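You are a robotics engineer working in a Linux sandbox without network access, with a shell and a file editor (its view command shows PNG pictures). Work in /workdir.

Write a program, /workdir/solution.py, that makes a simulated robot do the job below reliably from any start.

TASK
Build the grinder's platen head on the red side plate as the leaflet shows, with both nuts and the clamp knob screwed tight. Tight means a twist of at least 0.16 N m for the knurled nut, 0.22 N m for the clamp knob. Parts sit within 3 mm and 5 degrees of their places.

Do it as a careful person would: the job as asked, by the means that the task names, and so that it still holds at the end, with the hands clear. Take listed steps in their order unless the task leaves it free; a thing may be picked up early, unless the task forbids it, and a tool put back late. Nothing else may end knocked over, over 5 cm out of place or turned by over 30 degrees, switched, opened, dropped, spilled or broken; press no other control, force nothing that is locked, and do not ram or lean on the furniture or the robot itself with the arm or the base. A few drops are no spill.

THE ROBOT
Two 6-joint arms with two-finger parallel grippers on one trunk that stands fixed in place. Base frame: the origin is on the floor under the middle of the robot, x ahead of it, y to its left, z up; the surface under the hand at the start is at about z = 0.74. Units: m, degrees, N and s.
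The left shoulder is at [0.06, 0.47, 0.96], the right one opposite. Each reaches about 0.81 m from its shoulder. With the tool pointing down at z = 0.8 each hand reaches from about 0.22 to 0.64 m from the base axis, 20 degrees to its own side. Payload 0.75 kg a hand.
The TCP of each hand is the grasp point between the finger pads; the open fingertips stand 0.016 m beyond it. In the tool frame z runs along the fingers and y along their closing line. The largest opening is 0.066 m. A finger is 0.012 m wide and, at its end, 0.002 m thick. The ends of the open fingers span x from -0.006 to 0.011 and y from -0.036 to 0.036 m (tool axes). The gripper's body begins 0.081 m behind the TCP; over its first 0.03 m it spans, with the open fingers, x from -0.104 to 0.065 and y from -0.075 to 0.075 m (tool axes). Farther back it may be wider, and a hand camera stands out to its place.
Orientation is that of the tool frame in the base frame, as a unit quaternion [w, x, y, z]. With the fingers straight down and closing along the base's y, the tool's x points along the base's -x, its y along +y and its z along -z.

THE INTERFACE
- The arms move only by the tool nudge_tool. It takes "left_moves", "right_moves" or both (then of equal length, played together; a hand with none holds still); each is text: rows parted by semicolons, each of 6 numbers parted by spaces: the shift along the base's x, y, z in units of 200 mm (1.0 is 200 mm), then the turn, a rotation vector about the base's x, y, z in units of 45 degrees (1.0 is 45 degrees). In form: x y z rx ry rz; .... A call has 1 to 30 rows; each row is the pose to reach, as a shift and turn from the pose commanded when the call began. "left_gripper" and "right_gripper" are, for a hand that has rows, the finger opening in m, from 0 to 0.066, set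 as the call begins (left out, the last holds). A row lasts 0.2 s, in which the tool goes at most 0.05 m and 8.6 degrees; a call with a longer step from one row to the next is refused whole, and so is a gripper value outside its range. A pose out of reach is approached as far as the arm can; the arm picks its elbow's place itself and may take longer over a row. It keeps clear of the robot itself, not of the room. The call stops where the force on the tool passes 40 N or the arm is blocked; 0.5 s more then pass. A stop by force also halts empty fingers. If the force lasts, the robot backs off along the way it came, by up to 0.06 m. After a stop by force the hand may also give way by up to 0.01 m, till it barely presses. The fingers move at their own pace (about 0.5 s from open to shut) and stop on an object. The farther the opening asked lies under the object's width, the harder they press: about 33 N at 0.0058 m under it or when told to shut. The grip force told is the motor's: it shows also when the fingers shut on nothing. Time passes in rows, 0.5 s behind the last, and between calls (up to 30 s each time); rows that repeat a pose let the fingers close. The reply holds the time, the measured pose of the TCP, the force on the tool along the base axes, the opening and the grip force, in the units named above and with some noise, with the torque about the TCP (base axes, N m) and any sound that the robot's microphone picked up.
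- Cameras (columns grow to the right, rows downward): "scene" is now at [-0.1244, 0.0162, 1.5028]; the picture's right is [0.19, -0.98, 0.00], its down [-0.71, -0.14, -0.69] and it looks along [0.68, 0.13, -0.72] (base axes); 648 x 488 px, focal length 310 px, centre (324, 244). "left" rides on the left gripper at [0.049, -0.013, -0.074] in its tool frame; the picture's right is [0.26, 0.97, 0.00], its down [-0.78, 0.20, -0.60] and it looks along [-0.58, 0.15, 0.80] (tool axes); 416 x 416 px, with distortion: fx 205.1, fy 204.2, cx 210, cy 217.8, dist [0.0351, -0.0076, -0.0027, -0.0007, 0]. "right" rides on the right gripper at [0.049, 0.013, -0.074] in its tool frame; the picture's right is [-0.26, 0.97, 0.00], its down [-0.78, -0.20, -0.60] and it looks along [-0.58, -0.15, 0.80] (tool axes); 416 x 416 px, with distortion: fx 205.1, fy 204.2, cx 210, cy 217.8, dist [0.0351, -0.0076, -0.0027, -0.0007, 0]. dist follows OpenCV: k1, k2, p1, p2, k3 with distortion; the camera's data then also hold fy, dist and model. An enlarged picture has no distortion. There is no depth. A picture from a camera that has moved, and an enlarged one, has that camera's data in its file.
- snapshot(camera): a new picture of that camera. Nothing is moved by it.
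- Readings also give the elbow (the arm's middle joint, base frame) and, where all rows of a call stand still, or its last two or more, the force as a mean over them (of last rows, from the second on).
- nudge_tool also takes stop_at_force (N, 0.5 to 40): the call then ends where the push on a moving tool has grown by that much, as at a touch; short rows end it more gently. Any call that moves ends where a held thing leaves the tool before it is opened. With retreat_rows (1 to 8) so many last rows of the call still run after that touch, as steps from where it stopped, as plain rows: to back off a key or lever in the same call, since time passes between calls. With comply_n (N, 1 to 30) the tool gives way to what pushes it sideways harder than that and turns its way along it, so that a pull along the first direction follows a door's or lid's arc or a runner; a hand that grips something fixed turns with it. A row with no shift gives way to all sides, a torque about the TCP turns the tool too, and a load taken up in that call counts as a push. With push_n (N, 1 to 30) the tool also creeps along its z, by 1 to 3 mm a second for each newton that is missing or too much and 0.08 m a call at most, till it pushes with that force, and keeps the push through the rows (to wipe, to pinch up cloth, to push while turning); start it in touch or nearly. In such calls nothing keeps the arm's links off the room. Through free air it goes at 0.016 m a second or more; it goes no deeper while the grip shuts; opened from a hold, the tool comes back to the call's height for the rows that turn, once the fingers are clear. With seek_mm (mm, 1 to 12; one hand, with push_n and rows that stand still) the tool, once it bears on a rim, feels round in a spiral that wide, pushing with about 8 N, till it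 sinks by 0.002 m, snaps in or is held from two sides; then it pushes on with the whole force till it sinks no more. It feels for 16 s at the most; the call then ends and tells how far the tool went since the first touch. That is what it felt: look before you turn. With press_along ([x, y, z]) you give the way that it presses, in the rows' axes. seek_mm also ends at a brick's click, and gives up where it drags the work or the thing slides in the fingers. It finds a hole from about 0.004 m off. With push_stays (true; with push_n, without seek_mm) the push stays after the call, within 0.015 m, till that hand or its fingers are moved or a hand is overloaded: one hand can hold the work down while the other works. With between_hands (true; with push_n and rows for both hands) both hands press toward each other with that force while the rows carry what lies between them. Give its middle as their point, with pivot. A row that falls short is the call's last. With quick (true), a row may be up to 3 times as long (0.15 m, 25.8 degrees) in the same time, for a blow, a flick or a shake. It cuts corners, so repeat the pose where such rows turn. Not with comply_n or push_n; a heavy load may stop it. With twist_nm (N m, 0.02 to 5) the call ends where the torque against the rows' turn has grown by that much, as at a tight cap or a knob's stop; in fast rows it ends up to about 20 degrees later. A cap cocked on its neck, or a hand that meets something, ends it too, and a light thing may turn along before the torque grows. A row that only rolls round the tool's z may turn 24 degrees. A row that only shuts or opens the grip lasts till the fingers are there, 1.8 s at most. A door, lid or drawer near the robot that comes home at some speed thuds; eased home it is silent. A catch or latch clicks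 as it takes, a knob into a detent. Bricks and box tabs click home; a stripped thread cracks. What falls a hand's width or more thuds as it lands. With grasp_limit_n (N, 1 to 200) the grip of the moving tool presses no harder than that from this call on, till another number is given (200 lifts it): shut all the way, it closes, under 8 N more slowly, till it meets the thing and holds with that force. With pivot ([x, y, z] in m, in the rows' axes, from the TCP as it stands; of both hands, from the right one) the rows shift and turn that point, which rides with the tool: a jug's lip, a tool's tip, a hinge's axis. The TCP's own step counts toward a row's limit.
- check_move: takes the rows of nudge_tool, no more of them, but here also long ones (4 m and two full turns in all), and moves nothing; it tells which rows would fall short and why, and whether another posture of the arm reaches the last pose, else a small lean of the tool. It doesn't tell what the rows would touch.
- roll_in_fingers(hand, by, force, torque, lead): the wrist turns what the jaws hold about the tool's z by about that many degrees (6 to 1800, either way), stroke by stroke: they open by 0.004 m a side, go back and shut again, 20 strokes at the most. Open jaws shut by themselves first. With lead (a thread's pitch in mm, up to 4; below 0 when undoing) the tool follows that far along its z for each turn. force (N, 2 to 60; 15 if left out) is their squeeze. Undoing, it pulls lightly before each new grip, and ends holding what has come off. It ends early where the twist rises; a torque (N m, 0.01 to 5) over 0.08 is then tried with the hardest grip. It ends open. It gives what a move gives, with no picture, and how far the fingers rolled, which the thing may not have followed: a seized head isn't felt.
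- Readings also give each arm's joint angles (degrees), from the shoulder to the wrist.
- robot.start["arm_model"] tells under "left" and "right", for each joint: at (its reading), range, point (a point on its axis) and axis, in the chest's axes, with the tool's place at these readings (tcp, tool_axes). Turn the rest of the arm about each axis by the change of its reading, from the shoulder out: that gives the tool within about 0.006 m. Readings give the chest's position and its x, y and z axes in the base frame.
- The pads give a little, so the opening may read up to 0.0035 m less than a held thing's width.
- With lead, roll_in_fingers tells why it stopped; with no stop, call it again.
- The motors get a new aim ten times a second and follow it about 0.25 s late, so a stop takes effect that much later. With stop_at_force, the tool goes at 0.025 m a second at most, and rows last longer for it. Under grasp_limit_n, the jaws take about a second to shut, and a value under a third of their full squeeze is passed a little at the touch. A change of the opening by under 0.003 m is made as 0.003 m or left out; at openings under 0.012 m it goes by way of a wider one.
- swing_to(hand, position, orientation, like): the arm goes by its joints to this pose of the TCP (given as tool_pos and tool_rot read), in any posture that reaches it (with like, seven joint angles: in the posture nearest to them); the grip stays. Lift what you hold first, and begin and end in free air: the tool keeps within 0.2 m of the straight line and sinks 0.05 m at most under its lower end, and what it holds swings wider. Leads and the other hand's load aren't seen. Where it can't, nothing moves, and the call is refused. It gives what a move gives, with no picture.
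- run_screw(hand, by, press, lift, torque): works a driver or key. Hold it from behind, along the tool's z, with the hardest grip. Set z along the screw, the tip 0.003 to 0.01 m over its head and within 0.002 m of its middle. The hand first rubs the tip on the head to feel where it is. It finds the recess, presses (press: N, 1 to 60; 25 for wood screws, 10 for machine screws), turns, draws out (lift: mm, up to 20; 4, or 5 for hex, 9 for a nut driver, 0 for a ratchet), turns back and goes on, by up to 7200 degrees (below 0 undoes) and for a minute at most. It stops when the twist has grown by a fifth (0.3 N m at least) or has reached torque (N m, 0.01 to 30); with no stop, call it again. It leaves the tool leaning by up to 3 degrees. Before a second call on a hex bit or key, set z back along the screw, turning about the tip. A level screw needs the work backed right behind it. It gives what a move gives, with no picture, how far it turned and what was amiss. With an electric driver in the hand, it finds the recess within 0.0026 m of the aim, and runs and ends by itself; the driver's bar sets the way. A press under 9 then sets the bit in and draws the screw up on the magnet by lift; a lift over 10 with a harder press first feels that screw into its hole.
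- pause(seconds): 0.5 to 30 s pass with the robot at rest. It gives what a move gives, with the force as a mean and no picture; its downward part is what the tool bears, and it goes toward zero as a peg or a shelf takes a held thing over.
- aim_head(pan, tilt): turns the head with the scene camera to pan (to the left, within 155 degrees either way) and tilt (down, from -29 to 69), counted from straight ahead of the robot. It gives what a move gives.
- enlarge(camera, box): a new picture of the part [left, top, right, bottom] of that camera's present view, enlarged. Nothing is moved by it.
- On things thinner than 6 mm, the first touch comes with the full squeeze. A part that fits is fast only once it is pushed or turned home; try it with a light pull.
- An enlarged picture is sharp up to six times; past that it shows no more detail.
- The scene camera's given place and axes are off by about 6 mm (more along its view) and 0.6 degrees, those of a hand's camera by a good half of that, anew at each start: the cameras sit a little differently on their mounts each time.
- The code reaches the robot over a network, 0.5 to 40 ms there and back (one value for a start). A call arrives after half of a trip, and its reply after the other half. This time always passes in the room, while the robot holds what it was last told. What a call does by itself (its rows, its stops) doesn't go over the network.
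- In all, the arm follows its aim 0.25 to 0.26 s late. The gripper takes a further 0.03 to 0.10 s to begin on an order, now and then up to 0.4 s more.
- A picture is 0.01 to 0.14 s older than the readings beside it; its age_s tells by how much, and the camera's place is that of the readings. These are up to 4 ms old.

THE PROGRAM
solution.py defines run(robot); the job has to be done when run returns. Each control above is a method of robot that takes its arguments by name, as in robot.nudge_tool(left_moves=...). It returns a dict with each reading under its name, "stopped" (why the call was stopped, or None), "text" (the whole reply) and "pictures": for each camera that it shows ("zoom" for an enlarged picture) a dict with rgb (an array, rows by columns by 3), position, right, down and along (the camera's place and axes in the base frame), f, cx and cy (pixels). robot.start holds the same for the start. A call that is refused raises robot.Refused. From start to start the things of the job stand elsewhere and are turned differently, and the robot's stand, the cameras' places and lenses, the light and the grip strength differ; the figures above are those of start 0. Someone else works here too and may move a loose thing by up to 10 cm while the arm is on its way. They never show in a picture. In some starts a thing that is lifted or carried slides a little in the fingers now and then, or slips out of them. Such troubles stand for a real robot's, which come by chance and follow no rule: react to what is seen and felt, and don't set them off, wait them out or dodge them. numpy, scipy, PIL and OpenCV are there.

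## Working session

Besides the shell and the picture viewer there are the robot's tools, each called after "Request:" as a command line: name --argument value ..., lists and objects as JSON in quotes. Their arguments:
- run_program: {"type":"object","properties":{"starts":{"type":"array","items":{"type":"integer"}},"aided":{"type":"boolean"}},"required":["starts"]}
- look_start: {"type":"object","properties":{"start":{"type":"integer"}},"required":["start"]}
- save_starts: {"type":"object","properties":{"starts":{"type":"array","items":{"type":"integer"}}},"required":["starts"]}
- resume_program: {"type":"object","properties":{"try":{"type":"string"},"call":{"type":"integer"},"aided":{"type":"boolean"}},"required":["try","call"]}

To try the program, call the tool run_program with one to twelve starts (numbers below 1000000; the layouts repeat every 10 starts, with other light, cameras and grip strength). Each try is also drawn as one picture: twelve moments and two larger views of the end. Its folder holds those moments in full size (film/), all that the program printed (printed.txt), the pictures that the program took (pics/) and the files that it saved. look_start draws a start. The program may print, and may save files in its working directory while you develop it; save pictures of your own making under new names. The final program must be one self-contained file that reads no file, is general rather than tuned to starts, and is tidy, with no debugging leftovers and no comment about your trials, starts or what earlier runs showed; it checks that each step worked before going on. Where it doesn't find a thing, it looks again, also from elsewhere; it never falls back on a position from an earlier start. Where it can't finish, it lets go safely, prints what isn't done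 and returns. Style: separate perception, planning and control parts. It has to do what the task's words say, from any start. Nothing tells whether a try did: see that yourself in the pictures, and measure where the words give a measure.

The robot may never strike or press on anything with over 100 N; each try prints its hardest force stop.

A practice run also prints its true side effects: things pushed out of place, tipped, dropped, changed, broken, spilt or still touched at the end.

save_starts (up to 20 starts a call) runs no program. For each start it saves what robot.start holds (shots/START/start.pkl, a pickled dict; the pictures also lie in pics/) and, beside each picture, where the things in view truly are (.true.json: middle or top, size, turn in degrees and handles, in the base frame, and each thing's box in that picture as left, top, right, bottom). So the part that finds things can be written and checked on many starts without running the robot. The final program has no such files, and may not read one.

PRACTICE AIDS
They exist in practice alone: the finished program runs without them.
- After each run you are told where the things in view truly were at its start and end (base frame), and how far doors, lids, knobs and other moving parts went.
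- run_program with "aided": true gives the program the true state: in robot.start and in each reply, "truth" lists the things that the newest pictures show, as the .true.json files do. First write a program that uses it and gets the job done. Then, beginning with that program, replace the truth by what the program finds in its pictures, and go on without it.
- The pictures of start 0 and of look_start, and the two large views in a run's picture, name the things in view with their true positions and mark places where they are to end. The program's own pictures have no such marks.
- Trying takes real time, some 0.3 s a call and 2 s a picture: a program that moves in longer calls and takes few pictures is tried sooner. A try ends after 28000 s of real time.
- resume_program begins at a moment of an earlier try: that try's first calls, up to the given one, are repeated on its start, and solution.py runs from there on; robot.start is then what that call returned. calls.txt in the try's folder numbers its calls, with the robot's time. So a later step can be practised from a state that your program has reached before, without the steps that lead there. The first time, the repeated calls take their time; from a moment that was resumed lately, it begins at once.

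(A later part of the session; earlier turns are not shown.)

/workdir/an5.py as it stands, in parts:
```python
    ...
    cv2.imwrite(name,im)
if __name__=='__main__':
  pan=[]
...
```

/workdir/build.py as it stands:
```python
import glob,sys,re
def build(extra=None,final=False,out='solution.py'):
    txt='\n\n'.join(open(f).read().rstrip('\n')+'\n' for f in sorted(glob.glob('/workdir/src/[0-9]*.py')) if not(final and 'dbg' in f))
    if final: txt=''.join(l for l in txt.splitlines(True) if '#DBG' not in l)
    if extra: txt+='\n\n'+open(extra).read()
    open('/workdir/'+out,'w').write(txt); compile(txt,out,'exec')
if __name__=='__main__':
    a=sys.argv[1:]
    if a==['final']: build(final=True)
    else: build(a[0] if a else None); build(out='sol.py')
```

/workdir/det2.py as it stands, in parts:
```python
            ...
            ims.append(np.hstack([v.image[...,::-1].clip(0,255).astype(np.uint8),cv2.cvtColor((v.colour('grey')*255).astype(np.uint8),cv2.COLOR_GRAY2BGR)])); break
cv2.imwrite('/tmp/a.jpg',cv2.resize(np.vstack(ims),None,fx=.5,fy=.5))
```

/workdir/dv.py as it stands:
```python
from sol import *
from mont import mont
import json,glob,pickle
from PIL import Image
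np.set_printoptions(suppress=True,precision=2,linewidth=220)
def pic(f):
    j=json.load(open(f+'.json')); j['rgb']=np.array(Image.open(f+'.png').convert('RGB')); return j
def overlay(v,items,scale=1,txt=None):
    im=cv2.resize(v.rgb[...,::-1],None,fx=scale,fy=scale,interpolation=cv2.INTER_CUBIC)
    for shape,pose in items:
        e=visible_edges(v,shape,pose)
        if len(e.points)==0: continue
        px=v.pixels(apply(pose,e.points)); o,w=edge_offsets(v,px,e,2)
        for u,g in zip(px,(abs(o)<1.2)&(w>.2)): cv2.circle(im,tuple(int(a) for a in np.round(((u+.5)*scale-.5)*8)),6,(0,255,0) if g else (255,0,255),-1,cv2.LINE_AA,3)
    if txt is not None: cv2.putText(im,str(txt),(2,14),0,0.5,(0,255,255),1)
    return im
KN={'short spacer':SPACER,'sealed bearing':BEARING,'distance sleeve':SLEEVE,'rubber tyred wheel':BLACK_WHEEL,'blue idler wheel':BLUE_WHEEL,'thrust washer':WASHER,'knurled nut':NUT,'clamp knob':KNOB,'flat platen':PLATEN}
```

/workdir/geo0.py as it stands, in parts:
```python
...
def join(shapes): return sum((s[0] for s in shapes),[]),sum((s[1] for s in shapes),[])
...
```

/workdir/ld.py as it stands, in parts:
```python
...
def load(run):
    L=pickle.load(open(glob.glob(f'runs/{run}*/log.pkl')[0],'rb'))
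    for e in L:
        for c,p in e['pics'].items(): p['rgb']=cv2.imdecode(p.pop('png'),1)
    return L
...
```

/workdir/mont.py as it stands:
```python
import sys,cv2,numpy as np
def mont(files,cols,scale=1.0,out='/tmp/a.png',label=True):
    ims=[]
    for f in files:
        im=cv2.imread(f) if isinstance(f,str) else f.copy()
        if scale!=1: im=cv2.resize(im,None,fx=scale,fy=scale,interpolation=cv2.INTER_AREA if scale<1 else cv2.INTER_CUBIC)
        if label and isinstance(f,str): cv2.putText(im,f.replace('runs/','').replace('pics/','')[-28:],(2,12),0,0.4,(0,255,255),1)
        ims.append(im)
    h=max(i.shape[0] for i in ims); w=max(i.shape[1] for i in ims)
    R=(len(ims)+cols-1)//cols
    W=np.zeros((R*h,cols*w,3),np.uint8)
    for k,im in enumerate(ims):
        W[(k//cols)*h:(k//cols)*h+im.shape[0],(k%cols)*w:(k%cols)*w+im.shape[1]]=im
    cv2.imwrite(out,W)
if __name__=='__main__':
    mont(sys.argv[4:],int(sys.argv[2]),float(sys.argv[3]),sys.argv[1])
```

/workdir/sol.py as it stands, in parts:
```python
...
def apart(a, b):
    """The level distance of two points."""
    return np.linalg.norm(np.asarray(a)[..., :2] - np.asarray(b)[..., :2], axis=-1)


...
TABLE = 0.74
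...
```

Request:
run_program --starts '[200,201,202,203,204,205,206,207,208,209]' --aided true

```text
start 200: the program ran to its end; ended at 725 s after 407 calls; force stops 0; side effects: none; picture: runs/023_start200/film.png
truly, at the start (base frame, m): short spacer middle [0.409, 0.233, 0.763], turned -96.0 degrees; sealed bearing middle [0.422, 0.357, 0.762], turned -96.0 degrees; distance sleeve middle [0.452, -0.095, 0.775], turned -93.0 degrees; rubber tyred wheel middle [0.382, -0.292, 0.764], turned -77.0 degrees; sealed bearing middle [0.484, 0.35, 0.762], turned -96.0 degrees; short spacer middle [0.471, 0.227, 0.763], turned -96.0 degrees; sealed bearing middle [0.416, 0.295, 0.762], turned -96.0 degrees; distance sleeve middle [0.449, -0.157, 0.775], turned -93.0 degrees; blue idler wheel middle [0.639, -0.301, 0.764], turned -71.0 degrees; sealed bearing middle [0.478, 0.289, 0.762], turned -96.0 degrees; thrust washer middle [0.539, 0.282, 0.759], turned -96.0 degrees; flat platen middle [0.652, -0.174, 0.772], turned -96.0 degrees; knurled nut middle [0.391, -0.092, 0.764], turned -93.0 degrees; knurled nut middle [0.387, -0.154, 0.764], turned -93.0 degrees; clamp knob middle [0.533, 0.221, 0.795], turned -96.0 degrees; sleeve board middle [0.42, -0.125, 0.754], turned -93.0 degrees
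truly, at the end (base frame, m): short spacer middle [0.408, 0.234, 0.763], turned -96.0 degrees; sealed bearing middle [0.428, 0.256, 0.754], turned -100.0 degrees; distance sleeve middle [0.441, -0.128, 0.758], turned 142.0 degrees; rubber tyred wheel middle [0.37, -0.341, 0.765], turned -12.0 degrees; sealed bearing middle [0.515, 0.182, 0.75], turned -113.0 degrees; short spacer middle [0.471, 0.228, 0.763], turned -96.0 degrees; sealed bearing middle [0.414, 0.295, 0.762], turned -96.0 degrees; distance sleeve middle [0.546, -0.097, 0.749], turned -120.0 degrees; blue idler wheel middle [0.628, -0.3, 0.764], turned -69.0 degrees; sealed bearing middle [0.476, 0.289, 0.762], turned -96.0 degrees; thrust washer middle [0.538, 0.282, 0.759], turned -96.0 degrees; flat platen middle [0.717, -0.189, 0.772], turned -94.0 degrees; knurled nut middle [0.471, 0.037, 0.803], turned -56.0 degrees; knurled nut middle [0.393, -0.162, 0.764], turned -47.0 degrees; clamp knob middle [0.532, 0.221, 0.795], turned -96.0 degrees; bearing board middle [0.477, 0.289, 0.755], turned -96.0 degrees

start 201: the program ran to its end; ended at 709 s after 410 calls; force stops 0; side effects: none; picture: runs/023_start201/film.png
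truly, at the start (base frame, m): short spacer middle [0.37, 0.104, 0.763], turned -67.0 degrees; sealed bearing middle [0.32, 0.218, 0.762], turned -67.0 degrees; distance sleeve middle [0.518, -0.157, 0.775], turned -110.0 degrees; rubber tyred wheel middle [0.498, -0.313, 0.764], turned -117.0 degrees; sealed bearing middle [0.377, 0.243, 0.762], turned -67.0 degrees; thrust washer middle [0.434, 0.267, 0.759], turned -67.0 degrees; short spacer middle [0.427, 0.129, 0.763], turned -67.0 degrees; sealed bearing middle [0.345, 0.161, 0.762], turned -67.0 degrees; distance sleeve middle [0.497, -0.216, 0.775], turned -110.0 degrees; blue idler wheel middle [0.606, -0.333, 0.764], turned -127.0 degrees; sealed bearing middle [0.402, 0.186, 0.762], turned -67.0 degrees; thrust washer middle [0.459, 0.211, 0.759], turned -67.0 degrees; flat platen middle [0.657, -0.168, 0.772], turned -86.0 degrees; knurled nut middle [0.46, -0.136, 0.764], turned -110.0 degrees; knurled nut middle [0.439, -0.195, 0.764], turned -110.0 degrees; clamp knob middle [0.483, 0.154, 0.795], turned -67.0 degrees
truly, at the end (base frame, m): short spacer middle [0.369, 0.105, 0.763], turned -67.0 degrees; sealed bearing middle [0.321, 0.218, 0.762], turned -67.0 degrees; distance sleeve middle [0.518, -0.157, 0.775], turned -114.0 degrees; rubber tyred wheel middle [0.514, -0.4, 0.764], turned -118.0 degrees; sealed bearing middle [0.379, 0.216, 0.754], turned -70.0 degrees; thrust washer middle [0.41, 0.299, 0.748], turned 154.0 degrees; short spacer middle [0.472, 0.136, 0.755], turned -89.0 degrees; sealed bearing middle [0.433, 0.102, 0.754], turned -62.0 degrees; distance sleeve middle [0.497, -0.217, 0.775], turned -110.0 degrees; blue idler wheel middle [0.596, -0.338, 0.764], turned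 -128.0 degrees; sealed bearing middle [0.402, 0.186, 0.762], turned -67.0 degrees; thrust washer middle [0.459, 0.211, 0.759], turned -67.0 degrees; flat platen middle [0.576, -0.164, 0.774], turned -103.0 degrees; knurled nut middle [0.459, -0.137, 0.764], turned -110.0 degrees; knurled nut middle [0.423, -0.211, 0.764], turned -46.0 degrees; clamp knob middle [0.432, -0.092, 0.754], turned 106.0 degrees

start 202: the program ran to its end; ended at 723 s after 417 calls; force stops 0; side effects: none; picture: runs/023_start202/film.png
truly, at the start (base frame, m): short spacer middle [0.483, 0.184, 0.763], turned -98.0 degrees; sealed bearing middle [0.499, 0.306, 0.762], turned -98.0 degrees; distance sleeve middle [0.438, -0.114, 0.775], turned -58.0 degrees; rubber tyred wheel middle [0.499, -0.318, 0.764], turned -96.0 degrees; sealed bearing middle [0.561, 0.298, 0.762], turned -98.0 degrees; thrust washer middle [0.622, 0.29, 0.759], turned -98.0 degrees; short spacer middle [0.544, 0.175, 0.763], turned -98.0 degrees; sealed bearing middle [0.491, 0.245, 0.762], turned -98.0 degrees; distance sleeve middle [0.471, -0.167, 0.775], turned -58.0 degrees; blue idler wheel middle [0.611, -0.374, 0.764], turned -60.0 degrees; sealed bearing middle [0.553, 0.237, 0.762], turned -98.0 degrees; thrust washer middle [0.614, 0.228, 0.759], turned -98.0 degrees; flat platen middle [0.616, -0.199, 0.772], turned -87.0 degrees; knurled nut middle [0.385, -0.147, 0.764], turned -58.0 degrees; knurled nut middle [0.418, -0.2, 0.764], turned -58.0 degrees; clamp knob middle [0.606, 0.167, 0.795], turned -98.0 degrees
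truly, at the end (base frame, m): short spacer middle [0.463, 0.183, 0.759], turned -93.0 degrees; sealed bearing middle [0.492, 0.309, 0.762], turned -98.0 degrees; distance sleeve middle [0.438, -0.115, 0.775], turned -59.0 degrees; rubber tyred wheel middle [0.495, -0.317, 0.764], turned -96.0 degrees; sealed bearing middle [0.56, 0.298, 0.762], turned -98.0 degrees; thrust washer middle [0.622, 0.29, 0.759], turned -98.0 degrees; short spacer middle [0.545, 0.175, 0.763], turned -97.0 degrees; sealed bearing middle [0.498, 0.219, 0.754], turned -98.0 degrees; distance sleeve middle [0.47, -0.168, 0.775], turned -59.0 degrees; blue idler wheel middle [0.617, -0.424, 0.764], turned -67.0 degrees; sealed bearing middle [0.535, 0.207, 0.754], turned -99.0 degrees; thrust washer middle [0.615, 0.228, 0.759], turned -97.0 degrees; flat platen middle [0.595, -0.149, 0.772], turned -87.0 degrees; knurled nut middle [0.385, -0.147, 0.764], turned -59.0 degrees; knurled nut middle [0.417, -0.201, 0.764], turned -59.0 degrees; clamp knob middle [0.605, 0.167, 0.795], turned -98.0 degrees

start 203: the program ran to its end; ended at 733 s after 419 calls; force stops 0; side effects: gh wheel1 on the floor; picture: runs/023_start203/film.png
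truly, at the start (base frame, m): short spacer middle [0.437, 0.353, 0.763], turned -126.0 degrees; sealed bearing middle [0.51, 0.454, 0.762], turned -126.0 degrees; distance sleeve middle [0.532, -0.072, 0.775], turned -118.0 degrees; rubber tyred wheel middle [0.414, -0.253, 0.764], turned -57.0 degrees; sealed bearing middle [0.56, 0.417, 0.762], turned -126.0 degrees; thrust washer middle [0.61, 0.381, 0.759], turned -126.0 degrees; short spacer middle [0.487, 0.317, 0.763], turned -126.0 degrees; sealed bearing middle [0.474, 0.404, 0.762], turned -126.0 degrees; distance sleeve middle [0.504, -0.127, 0.775], turned -118.0 degrees; blue idler wheel middle [0.658, -0.241, 0.764], turned -77.0 degrees; sealed bearing middle [0.524, 0.367, 0.762], turned -126.0 degrees; thrust washer middle [0.574, 0.331, 0.759], turned -126.0 degrees; flat platen middle [0.628, -0.129, 0.772], turned -97.0 degrees; knurled nut middle [0.478, -0.044, 0.764], turned -118.0 degrees; knurled nut middle [0.449, -0.098, 0.764], turned -118.0 degrees; clamp knob middle [0.538, 0.281, 0.795], turned -126.0 degrees
truly, at the end (base frame, m): short spacer middle [0.436, 0.353, 0.763], turned -125.0 degrees; sealed bearing middle [0.487, 0.453, 0.758], turned -125.0 degrees; distance sleeve middle [0.53, -0.073, 0.775], turned -118.0 degrees; rubber tyred wheel middle [0.404, -0.248, 0.765], turned -7.0 degrees; sealed bearing middle [0.575, 0.359, 0.754], turned -131.0 degrees; thrust washer middle [0.609, 0.381, 0.759], turned -127.0 degrees; short spacer middle [0.497, 0.229, 0.746], turned -135.0 degrees; sealed bearing middle [0.473, 0.404, 0.762], turned -126.0 degrees; distance sleeve middle [0.496, -0.198, 0.749], turned -54.0 degrees; blue idler wheel middle [-1.278, -2.139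, 0.025], turned -41.0 degrees; sealed bearing middle [0.522, 0.367, 0.762], turned -126.0 degrees; thrust washer middle [0.573, 0.331, 0.759], turned -126.0 degrees; flat platen middle [0.705, -0.148, 0.745], turned -105.0 degrees; knurled nut middle [0.289, 0.009, 0.747], turned -109.0 degrees; knurled nut middle [0.448, -0.1, 0.764], turned -118.0 degrees; clamp knob middle [0.535, 0.229, 0.778], turned -119.0 degrees

start 204: the program ran to its end; ended at 732 s after 427 calls; force stops 0; side effects: none; picture: runs/023_start204/film.png
truly, at the start (base frame, m): short spacer middle [0.374, 0.353, 0.763], turned -119.0 degrees; sealed bearing middle [0.434, 0.462, 0.762], turned -119.0 degrees; distance sleeve middle [0.476, -0.078, 0.775], turned -107.0 degrees; rubber tyred wheel middle [0.613, -0.274, 0.764], turned -116.0 degrees; sealed bearing middle [0.488, 0.432, 0.762], turned -119.0 degrees; thrust washer middle [0.542, 0.402, 0.759], turned -119.0 degrees; short spacer middle [0.428, 0.323, 0.763], turned -119.0 degrees; sealed bearing middle [0.404, 0.408, 0.762], turned -119.0 degrees; distance sleeve middle [0.458, -0.137, 0.775], turned -107.0 degrees; blue idler wheel middle [0.575, -0.178, 0.764], turned -100.0 degrees; sealed bearing middle [0.458, 0.378, 0.762], turned -119.0 degrees; thrust washer middle [0.512, 0.348, 0.759], turned -119.0 degrees; flat platen middle [0.679, -0.15, 0.772], turned -111.0 degrees; knurled nut middle [0.417, -0.059, 0.764], turned -107.0 degrees; knurled nut middle [0.399, -0.118, 0.764], turned -107.0 degrees; clamp knob middle [0.482, 0.293, 0.795], turned -119.0 degrees
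truly, at the end (base frame, m): short spacer middle [0.35, 0.301, 0.746], turned -82.0 degrees; sealed bearing middle [0.434, 0.462, 0.762], turned -118.0 degrees; distance sleeve middle [0.453, -0.1, 0.758], turned -44.0 degrees; rubber tyred wheel middle [0.608, -0.275, 0.764], turned -116.0 degrees; sealed bearing middle [0.487, 0.432, 0.762], turned -119.0 degrees; thrust washer middle [0.507, 0.411, 0.751], turned -91.0 degrees; short spacer middle [0.426, 0.323, 0.763], turned -119.0 degrees; sealed bearing middle [0.552, 0.136, 0.745], turned -18.0 degrees; distance sleeve middle [0.458, -0.134, 0.775], turned -107.0 degrees; blue idler wheel middle [0.565, -0.189, 0.764], turned -99.0 degrees; sealed bearing middle [0.468, 0.376, 0.762], turned -117.0 degrees; thrust washer middle [0.512, 0.348, 0.759], turned -119.0 degrees; flat platen middle [0.765, -0.186, 0.745], turned -112.0 degrees; knurled nut middle [0.392, -0.016, 0.753], turned 163.0 degrees; knurled nut middle [0.398, -0.116, 0.764], turned -107.0 degrees; clamp knob middle [0.62, 0.176, 0.754], turned 127.0 degrees

start 205: the program ran to its end; ended at 729 s after 410 calls; force stops 0; side effects: none; picture: runs/023_start205/film.png
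truly, at the start (base frame, m): short spacer middle [0.473, 0.218, 0.763], turned -73.0 degrees; sealed bearing middle [0.437, 0.336, 0.762], turned -73.0 degrees; distance sleeve middle [0.576, -0.195, 0.775], turned -120.0 degrees; rubber tyred wheel middle [0.342, -0.33, 0.764], turned -124.0 degrees; sealed bearing middle [0.496, 0.354, 0.762], turned -73.0 degrees; short spacer middle [0.533, 0.236, 0.763], turned -73.0 degrees; sealed bearing middle [0.455, 0.277, 0.762], turned -73.0 degrees; distance sleeve middle [0.545, -0.249, 0.775], turned -120.0 degrees; blue idler wheel middle [0.562, -0.344, 0.764], turned -59.0 degrees; sealed bearing middle [0.515, 0.295, 0.762], turned -73.0 degrees; thrust washer middle [0.574, 0.313, 0.759], turned -73.0 degrees; flat platen middle [0.706, -0.241, 0.772], turned -79.0 degrees; knurled nut middle [0.522, -0.164, 0.764], turned -120.0 degrees; knurled nut middle [0.491, -0.217, 0.764], turned -120.0 degrees; clamp knob middle [0.592, 0.254, 0.795], turned -73.0 degrees; bearing board middle [0.515, 0.295, 0.755], turned -73.0 degrees
truly, at the end (base frame, m): short spacer middle [0.474, 0.217, 0.763], turned -73.0 degrees; sealed bearing middle [0.436, 0.336, 0.762], turned -72.0 degrees; distance sleeve middle [0.576, -0.195, 0.775], turned -120.0 degrees; rubber tyred wheel middle [0.34, -0.334, 0.764], turned -124.0 degrees; sealed bearing middle [0.495, 0.354, 0.762], turned -72.0 degrees; short spacer middle [0.531, 0.236, 0.763], turned -72.0 degrees; sealed bearing middle [0.38, 0.094, 0.745], turned -96.0 degrees; distance sleeve middle [0.545, -0.249, 0.775], turned -120.0 degrees; blue idler wheel middle [0.553, -0.348, 0.764], turned -59.0 degrees; sealed bearing middle [0.295, 0.002, 0.745], turned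 -77.0 degrees; thrust washer middle [0.525, 0.257, 0.751], turned -58.0 degrees; flat platen middle [0.233, -0.029, 0.769], turned -53.0 degrees; knurled nut middle [0.522, -0.12, 0.753], turned 123.0 degrees; knurled nut middle [0.405, -0.098, 0.747], turned -98.0 degrees; clamp knob middle [0.591, 0.255, 0.795], turned -72.0 degrees; sleeve board middle [0.534, -0.206, 0.754], turned -120.0 degrees

start 206: the program ran to its end; ended at 761 s after 431 calls; force stops 0; side effects: none; picture: runs/023_start206/film.png
truly, at the start (base frame, m): short spacer middle [0.459, 0.346, 0.763], turned -118.0 degrees; sealed bearing middle [0.516, 0.456, 0.762], turned -118.0 degrees; distance sleeve middle [0.47, -0.067, 0.775], turned -105.0 degrees; rubber tyred wheel middle [0.518, -0.302, 0.764], turned -92.0 degrees; sealed bearing middle [0.571, 0.427, 0.762], turned -118.0 degrees; thrust washer middle [0.626, 0.398, 0.759], turned -118.0 degrees; short spacer middle [0.514, 0.317, 0.763], turned -118.0 degrees; sealed bearing middle [0.488, 0.401, 0.762], turned -118.0 degrees; distance sleeve middle [0.454, -0.127, 0.775], turned -105.0 degrees; blue idler wheel middle [0.626, -0.263, 0.764], turned -109.0 degrees; sealed bearing middle [0.543, 0.372, 0.762], turned -118.0 degrees; thrust washer middle [0.598, 0.343, 0.759], turned -118.0 degrees; flat platen middle [0.613, -0.08, 0.772], turned -87.0 degrees; knurled nut middle [0.41, -0.051, 0.764], turned -105.0 degrees; knurled nut middle [0.394, -0.111, 0.764], turned -105.0 degrees; clamp knob middle [0.569, 0.288, 0.795], turned -118.0 degrees
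truly, at the end (base frame, m): short spacer middle [0.459, 0.346, 0.763], turned -118.0 degrees; sealed bearing middle [0.537, 0.406, 0.754], turned -119.0 degrees; distance sleeve middle [0.489, -0.01, 0.814], turned -103.0 degrees; rubber tyred wheel middle [0.515, -0.304, 0.764], turned -92.0 degrees; sealed bearing middle [0.581, 0.218, 0.745], turned -132.0 degrees; thrust washer middle [0.625, 0.399, 0.759], turned -117.0 degrees; short spacer middle [0.514, 0.318, 0.763], turned -119.0 degrees; sealed bearing middle [0.506, 0.292, 0.754], turned -130.0 degrees; distance sleeve middle [0.453, -0.128, 0.775], turned -105.0 degrees; blue idler wheel middle [0.625, -0.264, 0.764], turned -109.0 degrees; sealed bearing middle [0.507, 0.187, 0.745], turned 80.0 degrees; thrust washer middle [0.598, 0.344, 0.759], turned -115.0 degrees; flat platen middle [0.297, 0.026, 0.772], turned -90.0 degrees; knurled nut middle [0.409, -0.051, 0.764], turned -105.0 degrees; knurled nut middle [0.394, -0.111, 0.764], turned -106.0 degrees; clamp knob middle [0.563, 0.236, 0.758], turned -124.0 degrees

start 207: the program ran to its end; ended at 739 s after 419 calls; force stops 0; side effects: none; picture: runs/023_start207/film.png
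truly, at the start (base frame, m): short spacer middle [0.399, 0.28, 0.763], turned -74.0 degrees; sealed bearing middle [0.365, 0.399, 0.762], turned -74.0 degrees; distance sleeve middle [0.494, -0.029, 0.775], turned -71.0 degrees; rubber tyred wheel middle [0.476, -0.215, 0.764], turned -102.0 degrees; sealed bearing middle [0.424, 0.417, 0.762], turned -74.0 degrees; thrust washer middle [0.484, 0.434, 0.759], turned -74.0 degrees; short spacer middle [0.459, 0.298, 0.763], turned -74.0 degrees; sealed bearing middle [0.382, 0.34, 0.762], turned -74.0 degrees; distance sleeve middle [0.515, -0.088, 0.775], turned -71.0 degrees; blue idler wheel middle [0.567, -0.211, 0.764], turned -101.0 degrees; sealed bearing middle [0.442, 0.357, 0.762], turned -74.0 degrees; thrust washer middle [0.501, 0.375, 0.759], turned -74.0 degrees; flat platen middle [0.637, -0.076, 0.772], turned -103.0 degrees; knurled nut middle [0.436, -0.05, 0.764], turned -71.0 degrees; knurled nut middle [0.456, -0.108, 0.764], turned -71.0 degrees; clamp knob middle [0.518, 0.315, 0.795], turned -74.0 degrees
truly, at the end (base frame, m): short spacer middle [0.378, 0.28, 0.759], turned -85.0 degrees; sealed bearing middle [0.476, 0.257, 0.75], turned 133.0 degrees; distance sleeve middle [0.493, -0.028, 0.775], turned -71.0 degrees; rubber tyred wheel middle [0.475, -0.215, 0.764], turned -103.0 degrees; sealed bearing middle [0.423, 0.417, 0.762], turned -74.0 degrees; thrust washer middle [0.483, 0.434, 0.759], turned -73.0 degrees; short spacer middle [0.459, 0.299, 0.763], turned -73.0 degrees; sealed bearing middle [0.381, 0.34, 0.762], turned -73.0 degrees; distance sleeve middle [0.514, -0.086, 0.775], turned -70.0 degrees; blue idler wheel middle [0.557, -0.215, 0.764], turned -101.0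 degrees; sealed bearing middle [0.441, 0.357, 0.762], turned -74.0 degrees; thrust washer middle [0.5, 0.375, 0.759], turned -76.0 degrees; flat platen middle [0.304, -0.005, 0.772], turned -89.0 degrees; knurled nut middle [0.435, -0.049, 0.764], turned -71.0 degrees; knurled nut middle [0.486, -0.01, 0.803], turned -28.0 degrees; clamp knob middle [0.52, 0.294, 0.787], turned -71.0 degrees

start 208: the program ran to its end; ended at 745 s after 435 calls; force stops 0; side effects: none; picture: runs/023_start208/film.png
truly, at the start (base frame, m): short spacer middle [0.466, 0.255, 0.763], turned -81.0 degrees; sealed bearing middle [0.447, 0.377, 0.762], turned -81.0 degrees; distance sleeve middle [0.469, -0.053, 0.775], turned -79.0 degrees; rubber tyred wheel middle [0.491, -0.253, 0.764], turned -79.0 degrees; sealed bearing middle [0.508, 0.387, 0.762], turned -81.0 degrees; thrust washer middle [0.569, 0.397, 0.759], turned -81.0 degrees; short spacer middle [0.528, 0.265, 0.763], turned -81.0 degrees; sealed bearing middle [0.457, 0.316, 0.762], turned -81.0 degrees; distance sleeve middle [0.481, -0.113, 0.775], turned -79.0 degrees; blue idler wheel middle [0.638, -0.213, 0.764], turned -89.0 degrees; sealed bearing middle [0.518, 0.326, 0.762], turned -81.0 degrees; thrust washer middle [0.579, 0.336, 0.759], turned -81.0 degrees; flat platen middle [0.628, -0.078, 0.772], turned -99.0 degrees; knurled nut middle [0.408, -0.064, 0.764], turned -79.0 degrees; knurled nut middle [0.42, -0.125, 0.764], turned -79.0 degrees; clamp knob middle [0.589, 0.274, 0.795], turned -81.0 degrees
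truly, at the end (base frame, m): short spacer middle [0.477, 0.239, 0.759], turned -149.0 degrees; sealed bearing middle [0.457, 0.377, 0.762], turned -80.0 degrees; distance sleeve middle [0.469, -0.053, 0.775], turned -79.0 degrees; rubber tyred wheel middle [0.467, -0.201, 0.764], turned -72.0 degrees; sealed bearing middle [0.505, 0.388, 0.762], turned -81.0 degrees; thrust washer middle [0.566, 0.397, 0.759], turned -74.0 degrees; short spacer middle [0.525, 0.265, 0.763], turned -83.0 degrees; sealed bearing middle [0.429, 0.059, 0.745], turned -89.0 degrees; distance sleeve middle [0.561, -0.117, 0.749], turned -43.0 degrees; blue idler wheel middle [0.629, -0.218, 0.764], turned -90.0 degrees; sealed bearing middle [0.543, 0.154, 0.801], turned -99.0 degrees; thrust washer middle [0.546, 0.33, 0.751], turned 169.0 degrees; flat platen middle [0.651, -0.086, 0.772], turned -99.0 degrees; knurled nut middle [0.408, -0.064, 0.764], turned -79.0 degrees; knurled nut middle [0.42, -0.124, 0.764], turned -80.0 degrees; clamp knob middle [0.584, 0.204, 0.753], turned -18.0 degrees

start 209: the program ran to its end; ended at 698 s after 416 calls; force stops 0; side effects: none; picture: runs/023_start209/film.png
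truly, at the start (base frame, m): short spacer middle [0.483, 0.274, 0.763], turned -88.0 degrees; sealed bearing middle [0.478, 0.398, 0.762], turned -88.0 degrees; distance sleeve middle [0.49, -0.103, 0.775], turned -120.0 degrees; rubber tyred wheel middle [0.489, -0.298, 0.764], turned -96.0 degrees; sealed bearing middle [0.54, 0.4, 0.762], turned -88.0 degrees; thrust washer middle [0.602, 0.403, 0.759], turned -88.0 degrees; short spacer middle [0.545, 0.276, 0.763], turned -88.0 degrees; sealed bearing middle [0.481, 0.336, 0.762], turned -88.0 degrees; distance sleeve middle [0.459, -0.156, 0.775], turned -120.0 degrees; blue idler wheel middle [0.656, -0.266, 0.764], turned -92.0 degrees; sealed bearing middle [0.542, 0.338, 0.762], turned -88.0 degrees; thrust washer middle [0.604, 0.341, 0.759], turned -88.0 degrees; flat platen middle [0.643, -0.093, 0.772], turned -113.0 degrees; knurled nut middle [0.437, -0.071, 0.764], turned -120.0 degrees; knurled nut middle [0.405, -0.125, 0.764], turned -120.0 degrees; clamp knob middle [0.607, 0.279, 0.795], turned -88.0 degrees
truly, at the end (base frame, m): short spacer middle [0.483, 0.274, 0.763], turned -88.0 degrees; sealed bearing middle [0.478, 0.398, 0.762], turned -88.0 degrees; distance sleeve middle [0.477, -0.077, 0.758], turned -152.0 degrees; rubber tyred wheel middle [0.39, -0.094, 0.773], turned -110.0 degrees; sealed bearing middle [0.582, 0.385, 0.754], turned -121.0 degrees; thrust washer middle [0.606, 0.347, 0.764], turned -103.0 degrees; short spacer middle [0.545, 0.275, 0.763], turned -88.0 degrees; sealed bearing middle [0.481, 0.336, 0.762], turned -88.0 degrees; distance sleeve middle [0.459, -0.156, 0.775], turned -120.0 degrees; blue idler wheel middle [0.649, -0.27, 0.764], turned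 -92.0 degrees; sealed bearing middle [0.543, 0.338, 0.762], turned -88.0 degrees; thrust washer middle [0.605, 0.341, 0.759], turned -87.0 degrees; flat platen middle [0.314, 0.008, 0.772], turned -90.0 degrees; knurled nut middle [0.436, -0.071, 0.764], turned -120.0 degrees; knurled nut middle [0.432, -0.16, 0.756], turned -164.0 degrees; clamp knob middle [0.607, 0.279, 0.795], turned -88.0 degrees
```

```bash
cd /workdir; cat > dr0.py <<'EOF'
from dv import *
import collections
R=collections.defaultdict(list)
for f in sorted(glob.glob('runs/023_start*/drop*.pkl')):
    r=pickle.load(open(f,'rb')); m=r['me']
    R[r['kind']].append('%s/%s h%3d '%(f[16:17],f[-6:-4],(r['at'][2,3]-TABLE)*1000)+(('d%3d z%3d t%3d v%d'%(apart(m['centre'],r['at'][:3,3])*1000,m['foot_top_z'][0]*1000-740,m['tilt'],len(r['views']))) if m else 'unseen'))
for k,v in R.items():
    print(k,len(v))
    for i in range(0,len(v),5): print('   ',' | '.join(v[i:i+5]))
EOF
python3 build.py; python3 dr0.py; grep -h -E "TROUBLE|no vantage" runs/023_start*/log.txt | cut -c1-130 | sort -k2 | head -20
```

```text
sleeve 18
    0/01 h154 d103 z -4 t 90 v5 | 0/06 h101 d 26 z  5 t 90 v5 | 1/06 h126 d 12 z 17 t  0 v5 | 1/15 h 81 d 10 z 17 t  0 v5 | 2/09 h 70 d  9 z 17 t  0 v5
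    2/11 h 66 d  8 z 17 t  0 v5 | 3/02 h 92 d 63 z -2 t 90 v5 | 3/14 h123 d  7 z 17 t  0 v5 | 4/06 h122 d 34 z  6 t 90 v5 | 4/15 h 78 d  0 z 17 t  0 v5
    5/14 h 95 d 22 z 17 t  0 v5 | 6/03 h152 d  9 z 56 t  0 v5 | 6/07 h 42 d 10 z 17 t  0 v5 | 7/07 h110 d  2 z 17 t  0 v5 | 8/09 h 79 d  8 z 17 t  0 v5
    8/11 h126 d 75 z  0 t 90 v5 | 9/03 h 81 d 10 z  5 t 90 v5 | 9/11 h110 d 15 z 17 t  0 v5
bearing 40
    0/02 h103 d 51 z  9 t  0 v5 | 0/03 h 78 d  6 z 17 t  0 v5 | 0/05 h152 d  5 z 17 t  0 v5 | 0/13 h156 d 11 z -2 t 23 v5 | 1/01 h155 d 20 z  9 t  0 v5
    1/02 h 85 d 10 z 17 t  0 v5 | 1/03 h 80 d 11 z 17 t  0 v5 | 1/12 h105 d 11 z  9 t  0 v5 | 2/01 h152 d  4 z  6 t 39 v5 | 2/10 h151 d 10 z  9 t  0 v5
    2/13 h126 d 10 z  9 t  0 v5 | 2/14 h 72 d  9 z 17 t  0 v5 | 3/00 h 84 d  6 z 17 t  0 v5 | 3/01 h155 d  3 z  9 t  0 v5 | 3/10 h124 d  3 z 17 t  0 v5
    3/12 h 67 d 18 z  7 t 17 v5 | 4/01 h154 d146 z  0 t180 v3 | 4/02 h 80 d  6 z 17 t  0 v5 | 4/03 h 84 d  5 z  6 t 38 v5 | 4/12 h154 d  5 z 17 t  0 v5
    5/00 h101 d 16 z  0 t  0 v5 | 5/04 h 69 d 19 z 17 t  0 v5 | 5/05 h112 d 18 z 17 t  0 v5 | 5/09 h103 d 18 z  0 t  0 v5 | 6/04 h154 d  9 z  9 t  0 v5
    6/08 h154 d  8 z  0 t  0 v5 | 6/12 h156 d 12 z  9 t  0 v5 | 6/13 h153 d 37 z  0 t180 v5 | 7/00 h 68 d  2 z 17 t  0 v5 | 7/06 h 68 d  1 z 17 t  0 v5
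    7/08 h154 d 38 z -2 t160 v5 | 7/11 h125 d  1 z 17 t  0 v5 | 8/03 h152 d  4 z 56 t  0 v5 | 8/05 h114 d  9 z  6 t 36 v5 | 8/06 h155 d 81 z  0 t  0 v5
    8/10 h112 d  5 z 17 t  0 v5 | 9/00 h 98 d 17 z 17 t  0 v5 | 9/01 h 70 d 57 z  9 t180 v5 | 9/07 h 99 d 17 z 17 t  0 v5 | 9/08 h126 d 18 z 17 t  0 v5
washer 20
    0/04 h 92 unseen | 0/11 h 82 d  6 z 17 t  0 v5 | 1/09 h103 d 26 z -3 t151 v5 | 1/14 h155 d 11 z 17 t  0 v5 | 2/06 h 85 d 11 z 17 t  0 v5
    2/07 h 74 d  8 z 17 t  0 v5 | 3/04 h100 d  3 z 17 t  0 v5 | 3/06 h127 d  4 z 17 t  0 v5 | 4/09 h112 d  7 z 17 t  0 v5 | 4/14 h154 d 36 z  9 t180 v5
    5/03 h 66 unseen | 5/12 h154 d 56 z  9 t  0 v5 | 6/02 h 84 d 11 z 17 t  0 v5 | 6/15 h113 d 10 z 17 t  0 v5 | 7/14 h 83 d  3 z 17 t  0 v5
    7/15 h 82 d  4 z 17 t  0 v5 | 8/00 h111 d  5 z 17 t  0 v5 | 8/14 h152 d 57 z  9 t180 v5 | 9/06 h 69 d 18 z 17 t  0 v5 | 9/09 h155 d 19 z 22 t  0 v5
spacer 20
    0/07 h 97 d  7 z 17 t  0 v5 | 0/15 h105 d  4 z 17 t  0 v5 | 1/00 h 70 d 11 z 17 t  0 v5 | 1/04 h152 d 34 z  9 t180 v5 | 2/02 h106 d 14 z  7 t 90 v5
    2/04 h113 d  9 z 17 t  0 v5 | 3/08 h 99 d  3 z 17 t  0 v5 | 3/09 h153 d  4 z  0 t  0 v5 | 4/00 h 69 d  9 z 17 t  0 v5 | 4/04 h155 d 70 z  0 t  0 v5
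    5/01 h 78 d 17 z 17 t  0 v5 | 5/06 h 85 d 22 z 17 t  0 v5 | 6/01 h 85 d 10 z 17 t  0 v5 | 6/09 h 84 d 11 z 17 t  0 v5 | 7/09 h125 d  2 z 17 t  0 v5
    7/10 h142 d 21 z  6 t 90 v5 | 8/13 h 98 d  9 z 17 t  0 v5 | 8/15 h113 d 22 z  5 t 90 v5 | 9/02 h 96 d 19 z 17 t  0 v5 | 9/10 h125 d 16 z 17 t  0 v5
black wheel 10
    0/08 h 60 d 48 z-10 t 90 v5 | 1/07 h 62 d 11 z  0 t  0 v5 | 2/15 h 61 d  6 z  0 t  0 v5 | 3/15 h104 d 42 z-10 t 90 v5 | 4/07 h 59 d  2 z  0 t  0 v5
    5/11 h 63 d 19 z  0 t  0 v5 | 6/11 h 48 d  7 z  0 t  0 v5 | 7/04 h 89 d  2 z  0 t  0 v5 | 8/08 h101 d  3 z  0 t  0 v5 | 9/15 h104 d 14 z  9 t  0 v5
clamp knob 10
    0/09 h142 d  8 z 17 t  0 v5 | 1/08 h151 d124 z-11 t 82 v5 | 2/00 h 74 d  9 z 17 t  0 v5 | 3/03 h104 d  4 z  0 t  0 v5 | 4/08 h151 d134 z-14 t 82 v5
    5/10 h 87 d 20 z 17 t  0 v5 | 6/10 h103 d 20 z-15 t 74 v5 | 7/05 h103 d  1 z  9 t  0 v5 | 8/04 h105 d 45 z-13 t 82 v5 | 9/13 h 88 d 18 z 17 t  0 v5
blue wheel 9
    0/10 h134 d  1 z  0 t  0 v5 | 1/05 h 69 d 15 z  0 t  0 v5 | 3/07 h146 d2782 z-748 t 90 v2 | 4/05 h 78 d 12 z  0 t  0 v5 | 5/15 h112 d 28 z  0 t  0 v5
    6/06 h109 d  7 z  0 t  0 v5 | 7/13 h 76 d  7 z  0 t  0 v5 | 8/02 h 94 d 11 z  0 t  0 v5 | 9/04 h 74 d 17 z  0 t  0 v5
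nut 20
    0/12 h154 d  7 z 56 t  0 v5 | 0/14 h154 d 30 z  7 t137 v5 | 1/10 h 64 d 27 z  4 t 90 v5 | 1/11 h124 d 10 z 17 t  0 v5 | 2/05 h 99 d  8 z 17 t  0 v5
    2/12 h 84 d 11 z 17 t  0 v5 | 3/05 h 83 d  3 z 17 t  0 v5 | 3/11 h102 d 10 z  0 t  0 v5 | 4/10 h 66 d 44 z -3 t151 v5 | 4/11 h122 d  6 z 17 t  0 v5
    5/02 h106 d119 z 17 t  0 v5 | 5/07 h156 d 15 z -4 t149 v5 | 6/00 h152 d 12 z 17 t  0 v5 | 6/14 h 64 d 10 z 17 t  0 v5 | 7/02 h108 d  2 z 17 t  0 v5
    7/03 h154 d  1 z 56 t  0 v5 | 8/01 h 82 d  7 z 17 t  0 v5 | 8/07 h 88 d  7 z 17 t  0 v5 | 9/05 h 97 d 12 z 17 t  0 v5 | 9/14 h 72 d 54 z  9 t180 v5
platen 9
    1/13 h151 d 96 z  0 t 80 v5 | 2/08 h155 d  7 z  0 t  0 v5 | 3/13 h 98 d 65 z-38 t133 v5 | 4/13 h164 d 75 z-38 t133 v3 | 5/13 h151 d283 z  0 t 90 v5
    6/05 h157 d  7 z  0 t  0 v5 | 7/01 h161 d 14 z  0 t  0 v5 | 8/12 h 58 d  8 z  0 t  0 v5 | 9/12 h140 d 11 z  0 t  0 v5
114 TROUBLE the blue wheel is not where it was
348 TROUBLE the fingers did not get round the sleeve
82 TROUBLE the left hand was stopped: stopped in row 12 (left hand): the held thing left the tool; the commanded pose is now the m
49 TROUBLE the platen is not where it was
231 TROUBLE the sleeve is not seen in the fingers
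234 TROUBLE the sleeve is not where it was
233 no vantage 0.07
377 no vantage 0.07
89 no vantage 0.07
233 no vantage 0.15
```

```bash
cd /workdir && cat > dr1.py <<'EOF'
from dv import *
import sys
def rec(k): return pickle.load(open('runs/023_start20%s/drop%s.pkl'%tuple(k.split('/')),'rb'))
def sheet(ims,cols,f):
    while len(ims)%cols: ims.append(np.zeros_like(ims[0]))
    cv2.imwrite(f,np.vstack([np.hstack(ims[i:i+cols]) for i in range(0,len(ims),cols)]),[1,85])
if __name__=='__main__':
    ims=[]
    for k in sys.argv[2:]:
        r=rec(k); v=[v for v in r['views'] if v['tag']==sys.argv[1]]
        im=cv2.resize(v[0]['rgb'][...,::-1],(270,270),interpolation=cv2.INTER_AREA) if v else np.zeros((270,270,3),np.uint8)
        cv2.putText(im,k,(2,14),0,0.5,(0,255,255),1); ims.append(im)
    sheet(ims,6,'/tmp/a.jpg')
EOF
python3 dr1.py close 0/01 0/06 4/06 9/03 6/03 0/13 2/01 3/12 4/03 6/13 7/08 8/05 1/09 9/09 2/02 7/10 0/08 1/08 6/10 3/03 7/05 0/14 1/10 4/10 5/07 0/12 1/13 3/13 5/13 8/03
```

```text
(no output)
```

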